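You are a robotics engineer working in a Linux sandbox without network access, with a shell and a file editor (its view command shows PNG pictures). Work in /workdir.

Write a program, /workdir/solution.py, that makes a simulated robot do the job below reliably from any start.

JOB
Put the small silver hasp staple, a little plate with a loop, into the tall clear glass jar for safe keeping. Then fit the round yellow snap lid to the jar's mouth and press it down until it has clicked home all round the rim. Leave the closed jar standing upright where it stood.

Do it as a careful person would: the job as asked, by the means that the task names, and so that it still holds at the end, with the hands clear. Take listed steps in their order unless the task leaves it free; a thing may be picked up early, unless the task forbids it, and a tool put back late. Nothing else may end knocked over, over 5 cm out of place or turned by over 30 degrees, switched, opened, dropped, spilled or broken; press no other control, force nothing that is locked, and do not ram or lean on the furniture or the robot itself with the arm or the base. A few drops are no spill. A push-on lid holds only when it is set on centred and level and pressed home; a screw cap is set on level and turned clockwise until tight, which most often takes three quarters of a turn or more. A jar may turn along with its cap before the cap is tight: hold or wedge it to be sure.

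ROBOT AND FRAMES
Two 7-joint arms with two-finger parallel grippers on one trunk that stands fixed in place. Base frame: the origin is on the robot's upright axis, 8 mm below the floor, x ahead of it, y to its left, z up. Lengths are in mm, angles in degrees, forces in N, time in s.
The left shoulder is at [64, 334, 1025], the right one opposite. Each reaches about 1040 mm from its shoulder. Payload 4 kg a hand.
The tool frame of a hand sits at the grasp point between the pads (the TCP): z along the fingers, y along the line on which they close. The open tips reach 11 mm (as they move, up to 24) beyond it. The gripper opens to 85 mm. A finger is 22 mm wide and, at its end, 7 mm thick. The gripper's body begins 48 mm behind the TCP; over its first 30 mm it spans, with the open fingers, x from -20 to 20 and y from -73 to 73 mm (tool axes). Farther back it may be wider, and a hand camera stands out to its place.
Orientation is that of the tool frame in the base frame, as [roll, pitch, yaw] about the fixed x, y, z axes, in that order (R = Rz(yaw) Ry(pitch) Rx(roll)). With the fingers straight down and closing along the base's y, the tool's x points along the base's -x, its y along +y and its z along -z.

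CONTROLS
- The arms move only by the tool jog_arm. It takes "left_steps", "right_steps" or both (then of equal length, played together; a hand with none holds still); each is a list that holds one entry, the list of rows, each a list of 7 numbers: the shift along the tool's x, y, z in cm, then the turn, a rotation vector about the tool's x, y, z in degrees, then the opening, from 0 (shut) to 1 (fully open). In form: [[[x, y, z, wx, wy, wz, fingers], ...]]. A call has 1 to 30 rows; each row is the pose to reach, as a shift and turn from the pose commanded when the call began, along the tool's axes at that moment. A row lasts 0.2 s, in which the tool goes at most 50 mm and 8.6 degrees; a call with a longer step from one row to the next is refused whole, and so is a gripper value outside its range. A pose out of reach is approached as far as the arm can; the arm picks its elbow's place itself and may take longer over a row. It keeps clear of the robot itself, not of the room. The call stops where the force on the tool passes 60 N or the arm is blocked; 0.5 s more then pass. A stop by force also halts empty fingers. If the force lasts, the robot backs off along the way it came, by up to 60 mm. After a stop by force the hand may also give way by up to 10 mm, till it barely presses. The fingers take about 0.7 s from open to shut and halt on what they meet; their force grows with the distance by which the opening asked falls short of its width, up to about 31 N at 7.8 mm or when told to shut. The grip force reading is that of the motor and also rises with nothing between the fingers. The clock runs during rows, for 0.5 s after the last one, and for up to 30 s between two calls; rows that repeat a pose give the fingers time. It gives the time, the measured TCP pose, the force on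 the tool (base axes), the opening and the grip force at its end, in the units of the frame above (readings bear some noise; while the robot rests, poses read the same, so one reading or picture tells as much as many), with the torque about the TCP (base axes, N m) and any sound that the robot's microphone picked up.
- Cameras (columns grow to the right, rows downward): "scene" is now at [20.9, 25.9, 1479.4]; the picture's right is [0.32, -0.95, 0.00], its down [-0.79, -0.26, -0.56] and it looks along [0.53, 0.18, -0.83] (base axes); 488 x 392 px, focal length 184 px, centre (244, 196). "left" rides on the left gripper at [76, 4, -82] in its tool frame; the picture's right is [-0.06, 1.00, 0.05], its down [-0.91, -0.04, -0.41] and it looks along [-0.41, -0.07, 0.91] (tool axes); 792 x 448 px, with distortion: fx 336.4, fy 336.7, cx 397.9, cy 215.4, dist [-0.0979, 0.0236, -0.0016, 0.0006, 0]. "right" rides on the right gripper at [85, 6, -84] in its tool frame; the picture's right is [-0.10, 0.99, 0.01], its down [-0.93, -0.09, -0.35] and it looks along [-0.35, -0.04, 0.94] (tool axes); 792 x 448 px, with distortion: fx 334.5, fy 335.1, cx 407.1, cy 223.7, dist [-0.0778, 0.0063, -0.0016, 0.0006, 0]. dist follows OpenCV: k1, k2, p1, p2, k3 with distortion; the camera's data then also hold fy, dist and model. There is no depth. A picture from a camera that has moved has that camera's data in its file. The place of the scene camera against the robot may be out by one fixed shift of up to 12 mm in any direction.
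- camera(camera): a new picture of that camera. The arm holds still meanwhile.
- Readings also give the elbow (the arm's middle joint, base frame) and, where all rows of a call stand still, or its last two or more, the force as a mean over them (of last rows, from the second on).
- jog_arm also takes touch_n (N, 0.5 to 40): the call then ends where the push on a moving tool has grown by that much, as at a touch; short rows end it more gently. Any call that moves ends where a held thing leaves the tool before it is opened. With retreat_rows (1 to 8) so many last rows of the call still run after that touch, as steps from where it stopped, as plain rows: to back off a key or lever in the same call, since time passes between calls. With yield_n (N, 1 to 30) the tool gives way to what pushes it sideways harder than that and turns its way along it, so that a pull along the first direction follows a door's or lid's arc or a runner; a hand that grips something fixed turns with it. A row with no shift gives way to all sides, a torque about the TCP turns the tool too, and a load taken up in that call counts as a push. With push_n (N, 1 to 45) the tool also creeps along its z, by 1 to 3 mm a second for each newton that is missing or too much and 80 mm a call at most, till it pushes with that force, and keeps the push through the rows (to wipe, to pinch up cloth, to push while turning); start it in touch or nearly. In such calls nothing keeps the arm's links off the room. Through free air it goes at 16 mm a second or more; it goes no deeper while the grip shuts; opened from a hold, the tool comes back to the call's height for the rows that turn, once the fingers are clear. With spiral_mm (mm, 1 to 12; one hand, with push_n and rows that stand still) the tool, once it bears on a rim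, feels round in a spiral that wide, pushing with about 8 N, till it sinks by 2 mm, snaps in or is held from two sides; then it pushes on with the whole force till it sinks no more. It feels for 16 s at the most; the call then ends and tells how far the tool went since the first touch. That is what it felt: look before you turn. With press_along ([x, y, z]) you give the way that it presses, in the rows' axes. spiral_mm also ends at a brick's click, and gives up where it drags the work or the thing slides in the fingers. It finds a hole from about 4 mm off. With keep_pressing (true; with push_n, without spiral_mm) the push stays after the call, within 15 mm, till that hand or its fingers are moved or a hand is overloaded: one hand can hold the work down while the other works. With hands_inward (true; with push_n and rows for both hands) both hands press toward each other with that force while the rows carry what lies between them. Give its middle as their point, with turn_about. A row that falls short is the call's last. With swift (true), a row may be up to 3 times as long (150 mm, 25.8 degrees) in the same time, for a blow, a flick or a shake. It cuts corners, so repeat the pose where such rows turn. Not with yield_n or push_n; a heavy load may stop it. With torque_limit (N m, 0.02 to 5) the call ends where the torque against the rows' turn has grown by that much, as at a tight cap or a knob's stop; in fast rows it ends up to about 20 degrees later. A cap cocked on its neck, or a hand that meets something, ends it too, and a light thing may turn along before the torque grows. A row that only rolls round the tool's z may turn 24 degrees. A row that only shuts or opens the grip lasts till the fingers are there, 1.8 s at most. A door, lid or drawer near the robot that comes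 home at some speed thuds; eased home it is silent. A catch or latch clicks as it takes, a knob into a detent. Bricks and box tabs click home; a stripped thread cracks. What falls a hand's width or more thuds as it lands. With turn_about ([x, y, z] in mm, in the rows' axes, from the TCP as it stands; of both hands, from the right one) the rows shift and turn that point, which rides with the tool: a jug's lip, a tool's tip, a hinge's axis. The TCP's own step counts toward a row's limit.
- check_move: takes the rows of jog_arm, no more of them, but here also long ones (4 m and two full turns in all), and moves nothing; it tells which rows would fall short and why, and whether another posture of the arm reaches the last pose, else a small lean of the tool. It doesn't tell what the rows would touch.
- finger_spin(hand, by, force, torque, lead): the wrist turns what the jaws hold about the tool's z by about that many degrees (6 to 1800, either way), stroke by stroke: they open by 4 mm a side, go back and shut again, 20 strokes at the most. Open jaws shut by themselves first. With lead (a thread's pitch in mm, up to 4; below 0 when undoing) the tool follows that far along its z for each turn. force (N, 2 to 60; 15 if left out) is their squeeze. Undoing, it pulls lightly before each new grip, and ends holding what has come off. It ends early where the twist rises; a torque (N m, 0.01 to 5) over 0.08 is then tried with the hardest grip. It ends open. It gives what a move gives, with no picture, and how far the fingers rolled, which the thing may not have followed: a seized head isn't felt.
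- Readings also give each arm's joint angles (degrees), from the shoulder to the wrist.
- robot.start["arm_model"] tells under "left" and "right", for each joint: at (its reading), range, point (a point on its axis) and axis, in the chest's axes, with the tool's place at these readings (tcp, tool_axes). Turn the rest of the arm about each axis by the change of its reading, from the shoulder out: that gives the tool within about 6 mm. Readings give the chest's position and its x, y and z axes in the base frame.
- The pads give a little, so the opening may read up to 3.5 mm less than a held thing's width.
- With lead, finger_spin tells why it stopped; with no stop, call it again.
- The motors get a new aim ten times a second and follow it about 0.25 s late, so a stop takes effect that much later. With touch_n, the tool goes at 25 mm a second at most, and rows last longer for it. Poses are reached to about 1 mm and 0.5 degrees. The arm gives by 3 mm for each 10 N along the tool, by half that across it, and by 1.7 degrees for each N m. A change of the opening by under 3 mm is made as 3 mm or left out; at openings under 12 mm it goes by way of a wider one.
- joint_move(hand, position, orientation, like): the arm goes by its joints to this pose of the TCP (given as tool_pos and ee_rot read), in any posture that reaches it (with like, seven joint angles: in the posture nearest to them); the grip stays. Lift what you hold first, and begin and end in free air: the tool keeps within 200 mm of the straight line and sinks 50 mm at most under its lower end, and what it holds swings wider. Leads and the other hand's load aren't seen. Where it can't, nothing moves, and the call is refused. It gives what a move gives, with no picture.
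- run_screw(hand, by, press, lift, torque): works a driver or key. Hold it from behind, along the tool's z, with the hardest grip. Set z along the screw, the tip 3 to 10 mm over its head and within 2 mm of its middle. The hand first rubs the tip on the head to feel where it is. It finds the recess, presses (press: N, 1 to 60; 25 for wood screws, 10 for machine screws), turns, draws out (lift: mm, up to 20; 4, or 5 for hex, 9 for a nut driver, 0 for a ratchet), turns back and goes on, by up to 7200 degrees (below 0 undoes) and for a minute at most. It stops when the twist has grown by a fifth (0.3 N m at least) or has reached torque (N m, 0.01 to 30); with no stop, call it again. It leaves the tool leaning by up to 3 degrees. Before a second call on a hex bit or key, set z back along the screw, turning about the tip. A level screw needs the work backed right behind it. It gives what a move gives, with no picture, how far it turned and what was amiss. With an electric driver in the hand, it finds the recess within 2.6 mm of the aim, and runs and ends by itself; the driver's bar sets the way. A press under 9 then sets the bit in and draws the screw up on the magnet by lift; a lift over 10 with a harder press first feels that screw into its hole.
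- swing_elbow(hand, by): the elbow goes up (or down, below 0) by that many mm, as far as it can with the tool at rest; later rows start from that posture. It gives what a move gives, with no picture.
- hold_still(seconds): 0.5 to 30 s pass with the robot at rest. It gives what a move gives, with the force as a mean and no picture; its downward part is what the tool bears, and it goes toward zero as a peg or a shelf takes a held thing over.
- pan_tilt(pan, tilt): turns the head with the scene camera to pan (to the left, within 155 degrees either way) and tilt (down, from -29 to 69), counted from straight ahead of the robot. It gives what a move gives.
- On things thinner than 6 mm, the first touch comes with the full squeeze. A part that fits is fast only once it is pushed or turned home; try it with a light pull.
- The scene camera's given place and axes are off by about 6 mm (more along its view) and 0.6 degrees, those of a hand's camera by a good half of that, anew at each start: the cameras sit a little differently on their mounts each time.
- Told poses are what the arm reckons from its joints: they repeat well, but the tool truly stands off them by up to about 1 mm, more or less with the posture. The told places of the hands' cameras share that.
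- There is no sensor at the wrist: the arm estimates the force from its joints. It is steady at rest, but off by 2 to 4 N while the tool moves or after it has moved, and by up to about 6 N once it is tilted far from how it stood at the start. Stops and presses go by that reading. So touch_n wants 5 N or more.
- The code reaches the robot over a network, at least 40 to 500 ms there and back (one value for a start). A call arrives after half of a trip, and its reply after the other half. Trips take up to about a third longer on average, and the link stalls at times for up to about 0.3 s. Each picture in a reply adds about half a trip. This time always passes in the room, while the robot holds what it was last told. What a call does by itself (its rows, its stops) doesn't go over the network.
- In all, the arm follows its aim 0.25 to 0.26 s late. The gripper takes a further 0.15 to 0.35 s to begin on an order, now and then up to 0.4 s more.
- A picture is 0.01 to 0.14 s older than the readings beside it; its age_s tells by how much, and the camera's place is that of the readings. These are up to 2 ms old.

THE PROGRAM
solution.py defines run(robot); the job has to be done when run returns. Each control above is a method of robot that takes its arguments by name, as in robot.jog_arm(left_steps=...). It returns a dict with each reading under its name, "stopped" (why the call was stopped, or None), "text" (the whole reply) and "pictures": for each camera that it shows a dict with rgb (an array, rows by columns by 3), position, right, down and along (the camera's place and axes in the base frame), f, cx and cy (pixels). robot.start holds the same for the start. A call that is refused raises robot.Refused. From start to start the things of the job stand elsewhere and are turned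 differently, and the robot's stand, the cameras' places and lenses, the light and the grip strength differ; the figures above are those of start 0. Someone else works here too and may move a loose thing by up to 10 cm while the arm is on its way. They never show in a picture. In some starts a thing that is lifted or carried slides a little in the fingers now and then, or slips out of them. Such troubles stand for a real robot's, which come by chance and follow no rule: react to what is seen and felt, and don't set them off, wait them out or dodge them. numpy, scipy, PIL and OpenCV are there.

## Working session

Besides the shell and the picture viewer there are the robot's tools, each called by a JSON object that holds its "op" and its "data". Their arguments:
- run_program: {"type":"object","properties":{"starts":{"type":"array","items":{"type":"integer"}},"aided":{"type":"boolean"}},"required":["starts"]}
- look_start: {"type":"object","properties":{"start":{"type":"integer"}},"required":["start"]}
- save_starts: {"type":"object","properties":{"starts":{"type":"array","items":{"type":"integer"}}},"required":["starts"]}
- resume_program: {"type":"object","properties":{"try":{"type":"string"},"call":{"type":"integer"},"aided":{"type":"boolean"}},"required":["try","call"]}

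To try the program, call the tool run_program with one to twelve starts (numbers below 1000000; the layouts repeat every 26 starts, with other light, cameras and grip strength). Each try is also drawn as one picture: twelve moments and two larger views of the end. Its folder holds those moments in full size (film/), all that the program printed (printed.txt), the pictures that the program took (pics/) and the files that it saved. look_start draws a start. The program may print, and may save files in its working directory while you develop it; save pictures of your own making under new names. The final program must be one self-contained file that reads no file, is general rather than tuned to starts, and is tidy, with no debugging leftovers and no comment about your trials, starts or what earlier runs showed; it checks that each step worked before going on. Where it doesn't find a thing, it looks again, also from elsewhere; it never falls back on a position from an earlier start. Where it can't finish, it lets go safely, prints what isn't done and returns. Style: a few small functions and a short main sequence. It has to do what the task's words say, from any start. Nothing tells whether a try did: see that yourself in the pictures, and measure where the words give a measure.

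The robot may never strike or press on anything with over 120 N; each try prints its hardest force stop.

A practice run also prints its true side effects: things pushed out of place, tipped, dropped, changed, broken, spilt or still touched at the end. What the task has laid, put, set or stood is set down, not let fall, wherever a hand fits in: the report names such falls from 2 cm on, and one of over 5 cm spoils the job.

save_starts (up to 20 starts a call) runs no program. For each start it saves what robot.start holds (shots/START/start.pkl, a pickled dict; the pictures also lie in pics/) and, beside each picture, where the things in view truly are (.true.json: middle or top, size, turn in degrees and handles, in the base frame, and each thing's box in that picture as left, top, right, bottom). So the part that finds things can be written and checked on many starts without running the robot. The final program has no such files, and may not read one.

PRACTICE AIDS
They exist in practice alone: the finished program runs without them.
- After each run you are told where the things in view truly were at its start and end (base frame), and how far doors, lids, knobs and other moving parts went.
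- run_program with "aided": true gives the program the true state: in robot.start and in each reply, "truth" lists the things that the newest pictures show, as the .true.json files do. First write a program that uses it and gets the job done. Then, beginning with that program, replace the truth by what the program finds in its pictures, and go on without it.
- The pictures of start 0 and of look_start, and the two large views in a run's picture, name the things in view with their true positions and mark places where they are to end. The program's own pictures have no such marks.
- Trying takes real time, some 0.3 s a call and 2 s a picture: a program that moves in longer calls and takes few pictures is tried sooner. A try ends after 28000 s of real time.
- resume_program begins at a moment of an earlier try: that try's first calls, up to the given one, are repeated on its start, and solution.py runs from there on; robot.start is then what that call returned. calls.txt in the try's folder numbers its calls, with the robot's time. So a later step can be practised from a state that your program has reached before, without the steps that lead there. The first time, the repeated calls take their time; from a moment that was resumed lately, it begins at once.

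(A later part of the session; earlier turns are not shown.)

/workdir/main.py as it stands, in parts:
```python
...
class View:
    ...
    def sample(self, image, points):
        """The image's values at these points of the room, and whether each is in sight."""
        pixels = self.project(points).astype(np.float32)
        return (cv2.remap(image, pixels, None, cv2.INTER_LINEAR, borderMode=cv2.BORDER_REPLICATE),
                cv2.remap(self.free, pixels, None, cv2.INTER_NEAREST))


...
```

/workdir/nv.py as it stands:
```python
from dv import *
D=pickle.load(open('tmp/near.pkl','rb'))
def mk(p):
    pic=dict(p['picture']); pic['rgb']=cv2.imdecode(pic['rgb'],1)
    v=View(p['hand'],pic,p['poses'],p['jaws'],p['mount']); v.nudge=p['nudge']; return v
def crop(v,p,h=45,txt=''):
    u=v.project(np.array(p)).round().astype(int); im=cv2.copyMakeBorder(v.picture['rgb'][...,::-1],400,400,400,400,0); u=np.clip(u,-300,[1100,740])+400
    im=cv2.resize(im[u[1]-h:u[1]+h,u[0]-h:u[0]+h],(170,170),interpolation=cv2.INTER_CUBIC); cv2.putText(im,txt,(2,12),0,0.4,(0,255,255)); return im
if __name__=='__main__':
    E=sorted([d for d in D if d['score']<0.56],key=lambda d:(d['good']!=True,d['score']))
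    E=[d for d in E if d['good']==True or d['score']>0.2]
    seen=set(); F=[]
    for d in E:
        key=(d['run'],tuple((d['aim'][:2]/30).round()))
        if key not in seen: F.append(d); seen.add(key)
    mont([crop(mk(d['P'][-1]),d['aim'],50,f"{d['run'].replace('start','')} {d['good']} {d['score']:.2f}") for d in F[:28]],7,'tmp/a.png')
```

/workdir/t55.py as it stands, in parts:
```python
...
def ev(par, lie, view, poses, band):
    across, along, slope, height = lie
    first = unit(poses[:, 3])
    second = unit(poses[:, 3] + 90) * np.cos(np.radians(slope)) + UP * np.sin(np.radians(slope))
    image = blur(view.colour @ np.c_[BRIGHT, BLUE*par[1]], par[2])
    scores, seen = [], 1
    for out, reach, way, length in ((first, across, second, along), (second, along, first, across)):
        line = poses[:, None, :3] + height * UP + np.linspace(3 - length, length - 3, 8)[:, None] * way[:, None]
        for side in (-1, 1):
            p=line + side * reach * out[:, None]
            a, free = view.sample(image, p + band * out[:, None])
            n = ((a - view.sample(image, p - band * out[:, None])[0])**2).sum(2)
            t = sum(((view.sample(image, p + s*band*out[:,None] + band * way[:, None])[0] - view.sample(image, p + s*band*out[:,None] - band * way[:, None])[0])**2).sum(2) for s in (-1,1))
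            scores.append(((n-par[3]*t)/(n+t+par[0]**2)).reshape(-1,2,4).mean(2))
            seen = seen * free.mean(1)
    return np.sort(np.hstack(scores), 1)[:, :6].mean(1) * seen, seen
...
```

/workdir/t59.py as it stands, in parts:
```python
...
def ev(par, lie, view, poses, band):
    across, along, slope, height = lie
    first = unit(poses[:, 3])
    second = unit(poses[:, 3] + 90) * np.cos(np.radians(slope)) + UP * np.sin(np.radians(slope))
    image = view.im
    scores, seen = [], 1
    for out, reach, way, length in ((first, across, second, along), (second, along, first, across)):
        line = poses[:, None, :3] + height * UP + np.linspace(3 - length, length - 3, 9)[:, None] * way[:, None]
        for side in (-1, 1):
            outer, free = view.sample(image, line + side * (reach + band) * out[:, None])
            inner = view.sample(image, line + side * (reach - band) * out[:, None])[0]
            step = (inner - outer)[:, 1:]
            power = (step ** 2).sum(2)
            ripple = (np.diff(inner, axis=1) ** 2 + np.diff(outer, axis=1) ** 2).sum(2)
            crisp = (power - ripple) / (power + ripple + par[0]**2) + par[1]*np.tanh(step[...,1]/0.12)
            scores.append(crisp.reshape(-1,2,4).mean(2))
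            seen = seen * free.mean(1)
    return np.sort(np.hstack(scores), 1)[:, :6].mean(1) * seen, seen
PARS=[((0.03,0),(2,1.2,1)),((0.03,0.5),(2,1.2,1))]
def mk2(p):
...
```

```bash
cd /workdir && python3 - <<'E'
s=open('t59.py').read()
a=s.index("            outer, free = view"); b=s.index("            scores.append(crisp")
s=s[:a]+'''            (i0,_),(i1,_),(o0,_),(o1,free) = (view.sample(image, line + (side * (reach + b) * out + c*way)[:, None]) for b,c in product((-band,band),repeat=2))
            step = (i0+i1-o0-o1)/2
            power = (step ** 2).sum(2)
            ripple = ((i0-i1) ** 2 + (o0-o1) ** 2).sum(2)
            crisp = (power - ripple) / (power + ripple + par[0]**2) + par[1]*np.tanh(step[...,1]/0.12)
'''+s[b:]
s=s.replace("length - 3, 9)","length - 3, 8)").replace("PARS=[((0.03,0),(2,1.2,1)),((0.03,0.5),(2,1.2,1))]","PARS=[((0.03,0.3),(1.5,1,1)),((0.03,0.6),(1.5,1,1))]")
open('t60.py','w').write(s)
E
time OMP_NUM_THREADS=1 OPENBLAS_NUM_THREADS=1 python3 t60.py
```

```text
((0.03, 0.3), (1.5, 1, 1)) 
near true [0.19 0.35 0.4  0.42 0.46 0.48 0.49 0.51] false [0.   0.   0.   0.02 0.06 0.08 0.09 0.22] err [2.54 4.56 4.94 6.33 7.44]
in [-0.04  0.33  0.34  0.34  0.37  0.38  0.39  0.39] out [-0.01 -0.01  0.    0.01  0.01  0.05]
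survey true [0.29 0.3  0.3  0.34 0.34 0.34 0.34 0.35] false [0.24 0.25 0.26 0.3  0.34 0.35 0.39 0.42] ratio [1.5  2.09 2.66 3.01 3.06 3.28 3.5  4.17]
((0.03, 0.6), (1.5, 1, 1)) 
near true [0.14 0.47 0.48 0.55 0.55 0.58 0.59 0.61] false [0.08 0.08 0.1  0.1  0.12 0.13 0.15 0.3 ] err [2.54 4.56 4.86 4.94 6.33]
in [-0.03  0.41  0.42  0.43  0.48  0.5   0.5   0.51] out [-0.01  0.01  0.01  0.01  0.02  0.05]
survey true [0.4  0.41 0.42 0.42 0.42 0.43 0.44 0.46] false [0.3  0.3  0.31 0.4  0.41 0.46 0.51 0.54] ratio [1.6  2.34 2.57 2.86 3.09 3.31 3.37 4.08]
real	7m20.578s
user	14m3.584s
sys	0m3.590s
```

```bash
cd /workdir && cat parts/b_vision.py
```

```text
# ---------------------------------------------------------------- pictures

class View:
    """A hand camera's picture, with corrections to the camera's place and a mask over the hands."""

    def __init__(self, hand, picture, poses, jaws, mount):
        self.picture, self.mount, self.nudge = picture, mount, np.zeros(3)
        self.colour = np.log(picture["rgb"].astype(np.float32) + 12)
        self.grey = self.colour.mean(2)
        self.free = np.zeros(self.grey.shape, np.float32)
        self.free[3:-3, 3:-3] = 1
        for other in HANDS:
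            (self.mask_fingers if other == hand else self.mask_hand)(poses[other], jaws[other])

    def mask_fingers(self, pose, jaws):
        half, tip = jaws / 2, tip_reach(jaws)
        outline = [(14, half - 4, tip + 4), (14, half + 15, tip + 4), (14, half - 4, tip - 45),
                   (24, half + 38, tip - 45), (24, 76, -50), (24, 0, -50)]
        for side in (-1, 1):
            finger = np.array([(x * face, y * side, z) for x, y, z in outline for face in (-1, 1)])
            pixels = self.project(pose[0] + finger @ pose[1].T)
            cv2.fillConvexPoly(self.free, cv2.convexHull(pixels.astype(np.int32)), 0)

    def mask_hand(self, pose, jaws):
        middles, radii = hand_balls(pose, jaws)
        eye, axes = self.place()
        for pixel, radius, depth in zip(self.project(middles), radii, (middles - eye) @ axes[2]):
            if depth > 2 * radius:
                cv2.circle(self.free, pixel.astype(int).tolist(), int(1.3 * radius * self.picture["f"] / depth), 0, -1)

    def place(self):
        told = np.array([self.picture[name] for name in ("right", "down", "along")])
        turn = Rotation.from_rotvec(self.mount[3:], degrees=True).as_matrix()
        return self.picture["position"] + self.mount[:3] @ told + self.nudge, turn @ told

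    def project(self, points):
        eye, axes = self.place()
        x, y, z = np.moveaxis((points - eye) @ axes.T, -1, 0)
        x, y = x / np.maximum(z, 1), y / np.maximum(z, 1)
        lens = self.picture
        k1, k2, p1, p2, k3 = lens["dist"]
        r2 = np.minimum(x * x + y * y, 4)
        gain = 1 + r2 * (k1 + r2 * (k2 + r2 * k3)) + np.clip(2 * (p1 * y + p2 * x), -0.1, 0.1)
        return np.stack([lens["f"] * (x * gain + p2 * r2) + lens["cx"],
                         lens["fy"] * (y * gain + p1 * r2) + lens["cy"]], -1) - 0.5

    def sample(self, image, points):
        """The image's values at these points of the room, and whether each is in sight."""
        pixels = self.project(points).astype(np.float32)
        return (cv2.remap(image, pixels, None, cv2.INTER_LINEAR, borderMode=cv2.BORDER_REPLICATE),
                cv2.remap(self.free, pixels, None, cv2.INTER_NEAREST))


def blur(image, sigma):
    return cv2.GaussianBlur(image, (0, 0), sigma)


def texture(view, points, sigma=0.7):
    flat, seen = view.sample(blur(view.grey, sigma), points)
    detail = blur(flat, 0.8) - blur(flat, 4)
    return detail / np.sqrt(blur(detail ** 2, 3) + 1e-5) * seen, seen


def agreement(views, points):
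    """Near 1 where the views show the same texture at a level sheet of points, else near 0."""
    maps, seen = np.array([texture(view, points, 2) for view in views]).swapaxes(0, 1)
    power = (maps ** 2).sum(0)
    return blur(maps.sum(0) ** 2 - power, 4) / (blur((seen.sum(0) - 1) * power, 4) + 0.3)


def vertex(before, peak, after):
    return 0.5 * (before - after) / (before - 2 * peak + after - 1e-9)


def match_patches(views, middle, step=1.5, wide=22, slack=9):
    """Patches of bench seen twice: both views' numbers and where each view puts the patch."""
    points = grid(middle, WORK_HALF, step)
    maps, seen = zip(*(texture(view, points) for view in views))
    eyes = np.array([view.place()[0] for view in views])
    for row, col in product(*(range(wide, size - wide, 20) for size in points.shape[:2])):
        window, spot = np.s_[row - wide:row + wide + 1, col - wide:col + wide + 1], points[row, col]
        nearest = [k for k in np.argsort(np.linalg.norm(eyes - spot, axis=1)) if seen[k][window].all()]
        for a, b in ((a, b) for n, a in enumerate(nearest[:2]) for b in nearest[n + 1:]):
            fit = cv2.matchTemplate(maps[b][window], maps[a][window][slack:-slack, slack:-slack], cv2.TM_CCOEFF_NORMED)
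            i, j = np.unravel_index(fit.argmax(), fit.shape)
            if fit[i, j] > 0.6 and 0 < min(i, j) and max(i, j) < 2 * slack:
                shift = [i + vertex(*fit[i - 1:i + 2, j]) - slack, j + vertex(*fit[i, j - 1:j + 2]) - slack, 0]
                yield a, b, spot, spot + step * np.array(shift)


def calibrate(views, mounts, middle, doubt):
    """Adjust the cameras' places until the views agree on the bench top; return its height."""
    matches = list(match_patches(views, middle))
    if len(matches) < 30:
        raise Setback("the bench top can't be made out")
    pairs = np.array([match[:2] for match in matches])
    rise = np.zeros(1)
    unknowns = [rise, *mounts.values(), *(view.nudge for view in views)]
    spread = np.r_[doubt, [2.5, 2.5, 3.5, 0.3, 0.3, 0.3] * 2, [0.4] * 3 * len(views)]

    def places():
        return [np.array(part)[pairs] for part in zip(*(view.place() for view in views))]

    def misfit(values):
        for unknown, part in zip(unknowns, np.split(values, np.cumsum([len(u) for u in unknowns]))):
            unknown[:] = part
        eyes, axes = places()
        ways = np.einsum("npij,npi->npj", axes, rays)
        hits = eyes + ways * (middle[2] + rise - eyes[..., 2:]) / ways[..., 2:]
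        gaps = (hits[:, 0, :2] - hits[:, 1, :2]) / 0.5
        size = (gaps ** 2).sum(1, keepdims=True) + 1e-9
        return np.r_[(gaps * np.sqrt(np.log1p(size) / size)).ravel(), values / spread]

    old_eyes, old_axes = places()
    rays = np.einsum("npij,npj->npi", old_axes, np.array([match[2:] for match in matches]) - old_eyes)
    misfit(least_squares(misfit, np.concatenate(unknowns), x_scale=spread, ftol=1e-4, max_nfev=40).x)
    return middle[2] + rise[0]


# ---------------------------------------------------------------- finding things

def jar_evidence(view, feet, band):
    """How much darker the glass is than its background along both upright outlines."""
    way = view.place()[0] - feet
    swing = np.degrees(np.arccos(JAR_RADIUS / np.maximum(span(way), JAR_RADIUS)))
    axis = feet[:, None] + np.linspace(22, JAR_HEIGHT - 6, int(50 / band))[:, None] * UP
    total = weight = 0
    for side in (-1, 1):
        out = unit(bearing(way) + side * swing)[:, None]
        outer, seen = view.sample(view.grey, axis + (JAR_RADIUS + band) * out)
        inner, also = view.sample(view.grey, axis + (JAR_RADIUS - band) * out)
        seen = seen * also * (span(way) > JAR_RADIUS + 15)[:, None]
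        total += (np.clip((outer - inner) / 0.2, -1, 1) * seen).mean(1) / 2
        weight += seen.mean(1) / 2
    return total, weight


def lid_evidence(view, feet, band):
    """How much yellower the lid is than what shows just beyond its edge."""
    out = unit(np.arange(0, 360, 5 * max(band, 1)))
    near = (view.place()[0] - feet) @ out.T > LID_RADIUS + 10
    axis = feet[:, None] + np.where(near, PLUG_HEIGHT, LID_HEIGHT - 1)[..., None] * UP
    yellow = view.colour @ (0.5 * BRIGHT - BLUE)
    outer, seen = view.sample(yellow, axis + (LID_RADIUS + band) * out)
    inner, also = view.sample(yellow, axis + (LID_RADIUS - band) * out)
    return (np.tanh((inner - outer) / 0.25) * seen * also).mean(1), (seen * also).mean(1)


def plate_evidence(lie, view, poses, band):
    """How clearly all four edges of the staple's plate show; a pose is foot and yaw."""
    across, along, slope, height = lie
    first = unit(poses[:, 3])
    second = unit(poses[:, 3] + 90) * np.cos(np.radians(slope)) + UP * np.sin(np.radians(slope))
    image = view.colour @ np.c_[BRIGHT / 0.15, BLUE / 0.08]
    scores, seen = [], 1
    for out, reach, way, length in ((first, across, second, along), (second, along, first, across)):
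        line = poses[:, None, :3] + height * UP + np.linspace(3 - length, length - 3, 8)[:, None] * way[:, None]
        for side in (-1, 1):
            outer, free = view.sample(image, line + side * (reach + band) * out[:, None])
            step = view.sample(image, line + side * (reach - band) * out[:, None])[0] - outer
            halves = np.tanh(step).reshape(-1, 2, 4, 2).mean(2)
            scores.append((abs(halves[..., 0]) + halves[..., 1]) / 2)
            seen = seen * free.mean(1)
    return np.sort(np.hstack(scores), 1)[:, :6].mean(1) * seen, seen


def search(views, evidence, pose, half, step, bands):
    """The pose with the best evidence and its score, sought on ever finer grids."""
    best = -1
    for band in bands:
        poses = grid(pose, half, step).reshape(-1, len(pose))
        total, weight = np.hstack([np.sum([evidence(view, part, band) for view in views], 0)
                                   for part in np.array_split(poses, len(poses) // 8000 + 1)])
        scores = total / (weight + 0.15 * len(views))
        pose, best = poses[scores.argmax()], max(best, scores.max())
        half, step = np.minimum(half, step), np.divide(step, 2)
    return pose, best


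def match_lid(views, foot, half):
    return search(views, lid_evidence, foot, half, 5, (4, 3, 2, 1.2, 0.8))


def spot_lid(views, foot, half=(10, 10, 15)):
    """The foot of a lid that should be right under both cameras."""
    foot, score = match_lid(views, foot, half)
    if score < 0.3:
        raise Setback("the lid is not seen under the hands")
    return foot


def seal_shows(view, foot):
    """Whether a close view shows the grey seal within the lid's outline: then it lies upside down."""
    arc = unit(bearing(view.place()[0] - foot) + np.arange(-40, 41, 4))
    points = foot + LID_HEIGHT * UP + np.arange(36, LID_RADIUS - 2, 0.5)[:, None, None] * arc
    yellow = view.sample(view.colour @ -BLUE, points)[0].mean(1)
    return yellow.min() < 0.72 * yellow[:6].mean()


def fit_staple(views, foot, half=10):
    fits = [search(views, partial(plate_evidence, lie), [*foot, 0], (half, half, 0, 180 if lie[2] else 90),
                   (2, 2, 1, 12), (2.5, 1.5, 1.5)) for lie in STAPLE_LIES]
    pose, score = max(fits, key=lambda fit: fit[1])
    return Staple(score, pose[:3], pose[3])


def metal_glints(views, middle, half, most):
    """Strength and place of small spots that are bluer than the bench and shine anew in each view."""
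    points = grid(middle + 3 * UP, half, 2)
    details, seen = [], []
    for view in views:
        flat, free = view.sample(view.colour @ np.c_[BRIGHT, BLUE], points)
        coarse = ndimage.median_filter(blur(flat, 1)[1::3, 1::3], (11, 11, 1))
        details.append(flat - cv2.resize(coarse, flat.shape[1::-1]))
        seen.append(cv2.erode(free, np.ones((9, 9)))[..., None])
    details, seen = np.array(details), np.array(seen)
    mean = (details * seen).sum(0) / (seen.sum(0) + 1e-6)
    change = (abs(details - mean) * seen).sum(0) / (seen.sum(0) + 0.5)
    metal = np.sqrt(np.clip(mean[..., 1], 0, 0.2) * np.minimum(change[..., 0] + 0.2 * abs(mean[..., 0]), 0.3))
    blob = blur(metal, 3) - 1.5 * blur(metal, 12)
    peaks = blob == ndimage.maximum_filter(blob, 21)
    best = np.argsort(-blob[peaks])[:most]
    return list(zip(blob[peaks][best], points[peaks][best] - 3 * UP))
```

```bash
cd /workdir && cat t60.py; echo ------; cat t55.py; cat mk.sh ed.py lh.sh
```

```text
import sys
from nv import *
from multiprocessing import Pool
S=pickle.load(open('tmp/surv.pkl','rb'))
def ev(par, lie, view, poses, band):
    across, along, slope, height = lie
    first = unit(poses[:, 3])
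    second = unit(poses[:, 3] + 90) * np.cos(np.radians(slope)) + UP * np.sin(np.radians(slope))
    image = view.im
    scores, seen = [], 1
    for out, reach, way, length in ((first, across, second, along), (second, along, first, across)):
        line = poses[:, None, :3] + height * UP + np.linspace(3 - length, length - 3, 8)[:, None] * way[:, None]
        for side in (-1, 1):
            (i0,_),(i1,_),(o0,_),(o1,free) = (view.sample(image, line + (side * (reach + b) * out + c*way)[:, None]) for b,c in product((-band,band),repeat=2))
            step = (i0+i1-o0-o1)/2
            power = (step ** 2).sum(2)
            ripple = ((i0-i1) ** 2 + (o0-o1) ** 2).sum(2)
            crisp = (power - ripple) / (power + ripple + par[0]**2) + par[1]*np.tanh(step[...,1]/0.12)
            scores.append(crisp.reshape(-1,2,4).mean(2))
            seen = seen * free.mean(1)
    return np.sort(np.hstack(scores), 1)[:, :6].mean(1) * seen, seen
PARS=[((0.03,0.3),(1.5,1,1)),((0.03,0.6),(1.5,1,1))]
def mk2(p):
    v=mk(p); v.im=blur(v.colour @ np.c_[BRIGHT, BLUE*1.5], 0.8); return v
def fit(V,par,bands,foot,half):
    fits=[search(V, partial(ev,par,lie), [*foot,0], (half,half,0,180 if lie[2] else 90),(2,2,1,12),bands) for lie in STAPLE_LIES]
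    return max(fits,key=lambda f:f[1])
def near(i):
    d=D[i]; v=[mk2(d['P'][-1])]; return [(s,span(p[:3]-(d['truth'][0] if d['truth'] else d['foot']))) for p,s in (fit(v,*a,d['aim'],10) for a in PARS)]
def surv(i):
    d=S[i]; out=dict(i=i); dojar=i%4==0 or (d['inj'] and d['tilt'])
    if d['inj'] and not dojar: return out
    V=[mk2(p) for p in d['P']]
    if dojar: out['jar']=[fit(V,*a,d['jar']+5*UP,32)[1] for a in PARS]
    if not d['inj']:
        out['c']=[(g,span(p-d['st']),span(p-d['jar']),*[fit(V,*a,p,10)[1] for a in PARS]) for g,p in metal_glints(V,WORK_MIDDLE+d['jar'][2]*UP,WORK_HALF,6)]
    return out
if __name__=='__main__':
    cv2.setNumThreads(1); G=np.array([d['good']==True for d in D])
    with Pool(2) as P: N=np.array(P.map(near,range(len(D)))); R=P.map(surv,range(len(S)),1)
    I=np.array([r['jar'] for r in R if 'jar' in r and S[r['i']]['inj']]); O=np.array([r['jar'] for r in R if 'jar' in r and not S[r['i']]['inj']])
    for k,a in enumerate(PARS):
        print(a,'\nnear true',np.sort(N[G,k,0])[:8],'false',np.sort(N[~G,k,0])[-8:],'err',np.sort(N[G,k,1])[-5:])
        print('in',np.sort(I[:,k])[:8],'out',np.sort(O[:,k])[-6:]); T=[];F=[];rat=[]
        for r in R:
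            if 'c' in r:
                c=np.array(r['c']); t=c[:,1]<15; s=np.maximum(c[:,3+k],0.01); m=c[:,0]*s/(1+(c[:,2]/800)**2); T.append(s[t].max()); F.append(s[~t].max()); rat.append(m[t].max()/m[~t].max())
        print('survey true',np.sort(T)[:8],'false',np.sort(F)[-8:],'ratio',np.sort(rat)[:8])
------
from nv import *
from multiprocessing import Pool
def ev(par, lie, view, poses, band):
    across, along, slope, height = lie
    first = unit(poses[:, 3])
    second = unit(poses[:, 3] + 90) * np.cos(np.radians(slope)) + UP * np.sin(np.radians(slope))
    image = blur(view.colour @ np.c_[BRIGHT, BLUE*par[1]], par[2])
    scores, seen = [], 1
    for out, reach, way, length in ((first, across, second, along), (second, along, first, across)):
        line = poses[:, None, :3] + height * UP + np.linspace(3 - length, length - 3, 8)[:, None] * way[:, None]
        for side in (-1, 1):
            p=line + side * reach * out[:, None]
            a, free = view.sample(image, p + band * out[:, None])
            n = ((a - view.sample(image, p - band * out[:, None])[0])**2).sum(2)
            t = sum(((view.sample(image, p + s*band*out[:,None] + band * way[:, None])[0] - view.sample(image, p + s*band*out[:,None] - band * way[:, None])[0])**2).sum(2) for s in (-1,1))
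            scores.append(((n-par[3]*t)/(n+t+par[0]**2)).reshape(-1,2,4).mean(2))
            seen = seen * free.mean(1)
    return np.sort(np.hstack(scores), 1)[:, :6].mean(1) * seen, seen
def job(a):
    i,par,bands=a; d=D[i]; v=[mk(d['P'][-1])]
    fits=[search(v, partial(ev,par,lie), [*d['aim'],0], (10,10,0,180 if lie[2] else 90),(2,2,1,12),bands) for lie in STAPLE_LIES]
    p,s=max(fits,key=lambda f:f[1]); return s,span(p[:3]-(d['truth'][0] if d['truth'] else d['foot']))
if __name__=='__main__':
  G=np.array([d['good']==True for d in D])
  with Pool(os.cpu_count() if (os:=__import__('os')) else 4) as P:
    for par,bands in (((0.05,1.5,1,1),(2.5,1.5,1)),((0.03,1.5,1,1),(2,1.2,1)),((0.05,1.5,1,0),(2,1.2,1))):
        R=np.array(P.map(job,[(i,par,bands) for i in range(len(D))]))
        print(par,bands,'true',np.sort(R[G,0])[:10],'false',np.sort(R[~G,0])[-10:],'err',np.sort(R[G,1])[-5:])
        print([(D[i]['run'],D[i]['score']) for i in np.where(G)[0][np.argsort(R[G,0])[:3]]],[(D[i]['run'],D[i]['good'],D[i]['score']) for i in np.where(~G)[0][np.argsort(-R[~G,0])[:3]]])
cat parts/[a-d]_*.py > main.py
cat main.py "$@" > solution.py
python3 -c "import main"
def sub(f,*pairs):
    f='/workdir/parts/'+f; s=open(f).read()
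    for a,b in zip(pairs[::2],pairs[1::2]):
        assert s.count(a)==1,(s.count(a),a)
        s=s.replace(a,b)
    open(f,'w').write(s)
# compact lid log
grep -v '   pic\|fit_staple\|calibrate' runs/$1/log.txt | sed 's/np.float[0-9]*//g; s/; the commanded pose.*//; s/ \[[ 0-9-]*\]$//; s/{.step.: \([0-9]*\).*give.: 40}/s\1/; s/  */ /g; s/ hd -*[0-9]*//' | awk "/${2:-plan_carry}/{f=1} f" | awk '/unfold/{s=2;next} s>0{s--;next} {print}' | awk '/^[0-9]/{printf "\n%s",$0;next} /^ [lr] /{sub(/^ [lr] \[[^]]*\]/,"|");printf " %s",$0;next} /felt/{printf "%s",$0;next} {printf "\n%s",$0}' | head -${3:-60} | cut -c1-260
```

```bash
cd /workdir && cat parts/a_geometry.py parts/c_robot.py
```

```text
"""Put the hasp staple into the glass jar, then fit the snap lid and press it home.

The lid is wider than a gripper opens, so both hands carry it between their open fingertips.
Lengths are in mm and angles in degrees. A hand's pose is (position, rotation matrix) in the base
frame; a thing's foot is the middle of its underside.
"""
from collections import namedtuple
from contextlib import contextmanager, suppress
from functools import partial
from itertools import count, product

import cv2
import numpy as np
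from scipy import ndimage
from scipy.optimize import least_squares
from scipy.spatial.transform import Rotation

UP = np.array([0.0, 0.0, 1.0])
HANDS = ("left", "right")
SIDE = {"left": 1, "right": -1}
SHOULDER = {hand: np.array([64.0, 334.0 * SIDE[hand], 1025.0]) for hand in HANDS}
UPPER_ARM, FOREARM, HAND_LENGTH, JAWS_OPEN = 421, 314, 310, 85
ARM_REACH, WRIST_BEND = 718, 104

JAR_RADIUS, JAR_HEIGHT, JAR_FLOOR = 50.0, 164.0, 5.0
LID_RADIUS, LID_HEIGHT, PLUG_HEIGHT = 49.5, 25.0, 9.5
SEAT_PLAY = 2.3
# How the staple can lie: its plate's level half width, other half width, slope and middle's height.
STAPLE_LIES = ((15, 11, 0, 1.5), (11, 15, 53, 13), (15, 11, 80, 11))

PINCH_POINT, PINCH_JAWS = np.array([0.0, 0.0, 16.0]), 50
RIM_HEIGHT, RIM_GAP, RIM_FORCE = 19, 10, 14
# Pitch and opening of the hands round the lid: as stiff forks, and with play for laying it loosely on the jar's rim.
FIRM_GRIP, LOOSE_GRIP = (40, JAWS_OPEN), (53, 80)
PRESS_PITCH, PRESS_JAWS, PRESS_OFFSET, PRESS_FORCES = 40, 44, 27, (36, 62)
TRAVEL_HEIGHT, CARRY_HEIGHT = 225, 178
TURN_HEADING, TURN_OVERHANG = 60, 33
# Turning the lid over: how far the right hand stands back from it and above it, its roll and its opening.
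TURN_STEPS = ((60, 0, 90, 50), (0, 0, 90, 50), (0, 0, 90, 20), (0, 60, 90, 20), (0, 60, 0, 20),
              (0, 60, -90, 20), (0, 0, -90, 20), (0, 0, -90, 50), (60, 0, -90, 50), (60, 70, 0, 50))

WORK_MIDDLE, WORK_HALF = np.array([720.0, 0.0, 0.0]), (270, 560, 0)
# Position, heading and pitch of the left and the right hand while they photograph the bench, or wait.
LOOKOUTS = ((((520, 310, 1090), -5, 38), ((520, -230, 1090), 10, 38)),
            (((610, 110, 1070), 20, 48), ((680, -370, 1050), 70, 32)),
            (((680, 450, 1050), -70, 32), ((610, -20, 1070), -20, 48)))
LOOKOUT_SHIFTS = ((0, 0, 0), (20, 70, 0), (20, -90, 0), (-60, 0, 0))
ASIDE = (((670, 470, 1060), -65, 30), ((670, -450, 1060), 65, 30))
BRIGHT, BLUE = np.float32([1, 1, 1]) / 3, np.float32([-0.6, -0.4, 1])

Staple = namedtuple("Staple", "score foot yaw")


class Setback(Exception):
    """A step's check has failed."""


# ---------------------------------------------------------------- geometry

def unit(heading):
    angle = np.radians(heading)
    return np.stack([np.cos(angle), np.sin(angle), 0 * angle], -1)


def bearing(way):
    return np.degrees(np.arctan2(way[..., 1], way[..., 0]))


def span(way):
    return np.hypot(way[..., 0], way[..., 1])


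def count_near(spot, others):
    return sum(span(spot - other) < 15 for other in others)


def grid(middle, half, step):
    axes = [np.arange(-(h // s), h // s + 1) * s for h, s in np.broadcast(half, step)]
    return (middle + np.stack(np.meshgrid(*axes, indexing="ij"), -1)).squeeze()


def attitude(heading, pitch, lean=0):
    """Fingers along the heading and pitched down, camera on top, the whole hand leaning sideways."""
    return Rotation.from_euler("yxz", [pitch, lean, heading], degrees=True).as_matrix()[:, ::-1] * [1, -1, 1]


def tip_reach(jaws):
    """How far the fingertips stand beyond the TCP."""
    return np.sqrt(57.5 ** 2 - (jaws / 2 - 5.5) ** 2) - 33


def pose_with(tool_point, place, turn):
    return place - turn @ tool_point, turn


def rim_pose(foot, heading, gap=0, grip=FIRM_GRIP):
    """Both fingertips' upper corners on a circle round the lid, at the height of its rim."""
    pitch, jaws = grip
    place = foot + RIM_HEIGHT * UP - np.sqrt((LID_RADIUS + gap) ** 2 - jaws ** 2 / 4) * unit(heading)
    return pose_with([11, 0, tip_reach(jaws)], place, attitude(heading, pitch))


def can_reach(hand, pose):
    """Whether the pose leaves the arm some length, and the wrist some bend, to spare."""
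    arm = pose[0] - HAND_LENGTH * pose[1][:, 2] - SHOULDER[hand]
    length = np.linalg.norm(arm)
    cosines = arm @ pose[1][:, 2] / length, (length ** 2 + FOREARM ** 2 - UPPER_ARM ** 2) / (2 * length * FOREARM)
    hand_angle, forearm_angle = np.degrees(np.arccos(np.clip(cosines, -1, 1)))
    return length < ARM_REACH and hand_angle - forearm_angle < WRIST_BEND


def hand_balls(pose, jaws):
    """Middles and radii of balls that cover the fingers, knuckles, camera and wrist."""
    half, tip = jaws / 2, tip_reach(jaws)
    one_side = [(0, half + 3, tip - 9, 12), (0, half + 8, tip - 30, 15), (0, half / 2 + 30, tip - 55, 18),
                (0, half / 4 + 44, -65, 20), (88, 0, -95, 26), (58, 30, -155, 22), (-35, 0, -82, 24),
                *((0, 0, z, 47) for z in range(-115, -HAND_LENGTH, -38))]
    balls = np.array([(x, y * side, z, r) for x, y, z, r in one_side for side in (-1, 1)])
    return pose[0] + balls[:, :3] @ pose[1].T, balls[:, 3]


def clearance(pose, jaws, foot, height):
    """Distance from a hand to the wall of the jar, or to the rim of the lid."""
    middles, radii = hand_balls(pose, jaws)
    above = np.maximum(middles[:, 2] - foot[2] - height, 0)
    return (np.hypot(span(middles - foot) - JAR_RADIUS + 2, above) - radii - 2).min()


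# ---------------------------------------------------------------- robot and scene

class Arms:
    """Moves the hands to poses in the base frame and keeps the newest readings."""

    def __init__(self, robot):
        self.robot, self.reading, self.heard = robot, robot.start, ""
        self.aim = {hand: self.pose(hand) for hand in HANDS}
        self.jaws = dict.fromkeys(HANDS, JAWS_OPEN)

    def pose(self, hand):
        turn = Rotation.from_euler("xyz", self.reading[hand + "_ee_rot"], degrees=True)
        return np.array(self.reading[hand + "_tool_pos"]), turn.as_matrix()

    def opening(self, hand):
        return self.reading[hand + "_opening"]

    def force(self, hand):
        return np.array(self.reading[hand + "_wrist_force"])

    def pinches(self, hand):
        return self.jaws[hand] == 0 and self.opening(hand) > 0.3

    def corners(self, hand, edge):
        """The upper (edge 1) or lower (edge -1) corners of a hand's two fingertips."""
        (position, turn), jaws = self.pose(hand), self.opening(hand)
        return np.array([position + turn @ [11 * edge, side * jaws / 2, tip_reach(jaws)] for side in (-1, 1)])

    def unfold(self, goals):
        """Go to the goals by the joints, into postures with the elbows up and outward."""
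        for hand, (position, turn) in goals.items():
            angles = Rotation.from_matrix(turn).as_euler("xyz", degrees=True)
            with suppress(self.robot.Refused):
                self.reading = self.robot.joint_move(hand=hand, position=position.tolist(), orientation=angles.tolist(),
                                                     like=[-25 * SIDE[hand], 45, -45 * SIDE[hand], 80, 0, 60, 0])
                self.aim[hand] = position, turn
        self.move(goals)

    def move(self, goals, jaws=None, step=40, rest=0, give=6, **options):
        """Go straight to the goals; True unless the move was stopped or ended more than `give` off."""
        changes = {}
        for hand, (position, turn) in goals.items():
            start, axes = self.aim[hand]
            self.jaws[hand] = self.jaws[hand] if jaws is None else jaws
            changes[hand] = axes.T @ (position - start), Rotation.from_matrix(axes.T @ turn).as_rotvec(degrees=True)
        rows = min(int((np.linalg.norm(list(changes.values()), axis=2) / [step, 8]).max()) + 1, 30 - rest)
        shares = [min(row / rows, 1) for row in range(1, rows + rest + 1)]
        for hand, (shift, turn) in changes.items():
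            options[hand + "_steps"] = [[[*s * shift / 10, *s * turn, self.jaws[hand] / JAWS_OPEN] for s in shares]]
        self.reading = self.robot.jog_arm(**options)
        self.heard += "".join(line for line in self.reading["text"].splitlines() if line.startswith("heard"))
        arrived = [hand for hand in goals
                   if not self.reading["stopped"] and np.linalg.norm(self.pose(hand)[0] - goals[hand][0]) < give]
        self.aim.update({hand: goals[hand] if hand in arrived else self.pose(hand) for hand in goals})
        return len(arrived) == len(goals)

    def go(self, goals, **options):
        """A move that has to arrive."""
        if not self.move(goals, **options):
            raise Setback(self.reading["stopped"] or "a hand fell short of its goal")

    def shifted(self, hands, by):
        return {hand: (self.aim[hand][0] + by, self.aim[hand][1]) for hand in hands}

    def back_off(self, goals, **options):
        """Move out of contact; the robot halts such a move each time a thing leaves a hand."""
        return any(self.move(goals, **options) for _ in range(3))

    def rise(self, height):
        """Lift both hands straight up to at least this height, and open those that hold nothing."""
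        self.back_off({hand: (position + max(height - position[2], 0) * UP, turn)
                       for hand, (position, turn) in self.aim.items()}, step=20)
        empty = [hand for hand in HANDS if self.jaws[hand] < JAWS_OPEN and not self.pinches(hand)]
        if empty:
            self.move(self.shifted(empty, 0), jaws=JAWS_OPEN)


def stance(stands, shift=0):
    return {hand: (np.add(position, shift, dtype=float), attitude(heading, pitch))
            for hand, (position, heading, pitch) in zip(HANDS, stands)}


class Scene:
    """What is known of the bench and the things on it."""

    def __init__(self, arms):
        self.arms, self.mounts = arms, {hand: np.zeros(6) for hand in HANDS}
        self.bench = self.middle = self.jar = self.jar_home = self.lid = self.staple_grip = None
        self.bench_error, self.misses, self.views, self.tried, self.doubted = 30, 0, [], [], []

    def look(self, hands=HANDS):
        poses = {hand: self.arms.pose(hand) for hand in HANDS}
        jaws = {hand: self.arms.opening(hand) for hand in HANDS}
        return [View(hand, self.arms.robot.camera(camera=hand)["pictures"][hand], poses, jaws, self.mounts[hand])
                for hand in hands]

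    def missing(self, thing):
        """Note a failed search, so that the next survey is made from elsewhere."""
        self.misses += 1
        return Setback(f"the {thing} is not seen where it was sought")

    def survey(self):
        """Photograph the bench from six places and find its height, the jar and the lid."""
        shift = LOOKOUT_SHIFTS[self.misses % len(LOOKOUT_SHIFTS)]
        middle, self.views = WORK_MIDDLE + shift, []
        for stands in LOOKOUTS:
            self.arms.unfold(stance(stands, shift))
            self.views += self.look()
        if self.bench is None:
            self.bench = max(np.arange(680.0, 900, 4),
                             key=lambda z: agreement(self.views, grid(middle + z * UP, WORK_HALF, 5)).mean())
        for _ in range(2):
            self.bench = calibrate(self.views, self.mounts, middle + self.bench * UP, self.bench_error)
        self.middle = middle + self.bench * UP
        self.jar, score = search(self.views, jar_evidence, self.middle, WORK_HALF, 5, (4, 3, 2, 1, 1))
        if score < 0.3:
            raise self.missing("jar")
        on_bench = match_lid(self.views, self.middle, WORK_HALF)
        on_jar = match_lid(self.views, self.seat(), (35, 35, 10))
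        self.lid, score = max(on_bench, on_jar, key=lambda match: match[1])
        if score < 0.3:
            raise self.missing("lid")

    def check_jar(self, views):
        """Call for a new survey if the jar seems gone, unless one has already confirmed this place."""
        total, weight = np.sum([jar_evidence(view, self.jar[None], 3) for view in views], 0)[:, 0]
        if weight > 0.4 and total < 0.2 * weight and not count_near(self.jar, self.doubted) and not self.lid_on_jar():
            self.doubted.append(self.jar)
            raise Setback("the jar seems to have moved")

    def staple_in_jar(self):
        return fit_staple(self.views, self.jar + JAR_FLOOR * UP, 32).score > 0.28

    def find_staple(self):
        """Of the glinting spots on the bench, the one most like the staple's plate and least tried in vain."""
        def merit(glint, staple):
            remote = 1 + (span(staple.foot - self.jar) / 800) ** 2
            return glint * staple.score / remote / (1 + count_near(staple.foot, self.tried))

        glints = metal_glints(self.views, self.middle, WORK_HALF, 6)
        found = [(glint, fit_staple(self.views, spot)) for glint, spot in glints]
        return max(found, key=lambda pair: merit(*pair))[1]

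    def front_edge(self):
        """The direction into the bench, and how far along it the bench begins."""
        points = grid(self.middle, WORK_HALF, 4)
        flat = agreement(self.views, points) - 0.4
        edges = product(unit(np.arange(-30, 31, 2)), range(400, 800, 5))
        return max(edges, key=lambda edge: flat[points @ edge[0] > edge[1]].sum())

    def seat(self):
        """Where the lid's foot is when it lies in the jar's mouth."""
        return self.jar + (JAR_HEIGHT - PLUG_HEIGHT + 1) * UP

    def perch(self):
        """Where the lid's foot is when it lies on the jar's rim and juts out toward the right hand."""
        return self.jar + JAR_HEIGHT * UP - TURN_OVERHANG * unit(TURN_HEADING)

    def lid_on_jar(self):
        return span(self.lid - self.jar) < JAR_RADIUS

    def lid_seated(self):
        return span(self.lid - self.jar) < 8 and self.lid[2] - self.seat()[2] < SEAT_PLAY

    def check_lid_seated(self):
        self.lid = spot_lid(self.look(), self.seat())
        if not self.lid_seated():
            raise Setback("the lid does not lie in the jar's mouth")

    def overhead(self):
        return (self.bench or 0) + TRAVEL_HEIGHT + 15


# ---------------------------------------------------------------- planning

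def plan_reach(spots, jaws, obstacles, yaw, margin):
    """The hand and attitude that best get down to these spots, if possible with the jaws along a yaw."""
    options = []
    for hand, heading, pitch, lean in product(HANDS, range(-120, 121, 5), range(35, 86, 10), (0, -15, 15)):
        turn = attitude(heading, pitch, lean)
        poses = [pose_with(PINCH_POINT, spot + 14 * UP, turn) for spot in spots]
        if all(can_reach(hand, (position + (TRAVEL_HEIGHT - 14) * UP, turn)) for position, _ in poses):
            room = min(clearance(pose, jaws, *obstacle) for pose in poses for obstacle in obstacles)
            skew, way = abs((heading - yaw) % 180 - 90), spots[0] - SHOULDER[hand]
            strain = 0.03 * abs(heading - bearing(way)) + 0.03 * span(way) + ((pitch - 62) / 11) ** 2 + 0.4 * abs(lean)
            if room > margin:
                options.append((min(room, 25) - 0.15 * skew - strain, hand, turn))
    if not options:
        raise Setback("no hand can get there")
    return max(options, key=lambda option: option[0])[1:]


def plan_pinch(staple, jar, lid, margin=0):
    return plan_reach([staple.foot], PINCH_JAWS, [(jar, JAR_HEIGHT), (lid, LID_HEIGHT)], staple.yaw, margin)


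def rim_grips(foot, jar):
    """Pairs of headings from which the left and the right hand can hold the lid at this foot."""
    lifted, on_jar = np.r_[foot[:2], jar[2] + CARRY_HEIGHT], span(foot - jar) < JAR_RADIUS
    free = [[heading for heading in range(-114, 115, 3) if can_reach(hand, rim_pose(lifted, heading))
             and (on_jar or clearance(rim_pose(foot, heading), JAWS_OPEN, jar, JAR_HEIGHT) > 12)] for hand in HANDS]
    return [np.array(pair) for pair in product(*free) if 138 <= pair[1] - pair[0] <= 168]


def widest(grips):
    return max(map(np.ptp, grips), default=0)


def plan_carry(scene, start, end):
    """Headings for taking a round thing and for setting it down: far apart, with little turn in between."""
    ends = rim_grips(start, scene.jar), rim_grips(end, end)
    width = min(map(widest, ends))
    if not width:
        raise Setback("the hands can't reach round it")
    pairs = product(*([grip for grip in grips if np.ptp(grip) == width] for grips in ends))
    return min(pairs, key=lambda pair: abs(pair[0][0] - pair[1][0]) + 0.5 * abs(pair[1].mean()))


def free_places(scene, foot, others):
    """Places on the bench, the nearest first, to which a round thing can go without meeting the others."""
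    inward, edge = scene.front_edge()
    for distance, heading in product(range(30, 211, 15), range(0, 360, 15)):
        place = foot + distance * unit(heading)
        passings = [span(np.linspace(foot, place, 20) - other) for other in others]
        if (place @ inward > min(edge + 60, foot @ inward - 1)
                and all(passing.min() >= min(passing[0], 2.4 * JAR_RADIUS) for passing in passings)):
            yield place


def plan_slide(scene):
    """Start, end, hand and attitude of a fingertip's push that takes the lid to where both hands get round it."""
    for place in free_places(scene, scene.lid, [scene.jar]):
        if widest(rim_grips(place, scene.jar)) >= 162:
            way = unit(bearing(place - scene.lid))
            path = np.linspace(scene.lid - (LID_RADIUS + 26) * way, place - LID_RADIUS * way, 3)
            with suppress(Setback):
                return path[0], path[-1], *plan_reach(path, 0, [(scene.jar, JAR_HEIGHT)], bearing(way), margin=10)
    raise Setback("the lid can't be pushed to a better place")


def plan_room(scene, staple):
    """The nearest place for the jar that lets a hand get at the staple."""
    for place in free_places(scene, scene.jar, [scene.lid, staple.foot]):
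        with suppress(Setback):
            plan_carry(scene, scene.jar, place)
            plan_pinch(staple, place, scene.lid, margin=10)
            return place
    raise Setback("the jar can't be set out of the way")
```

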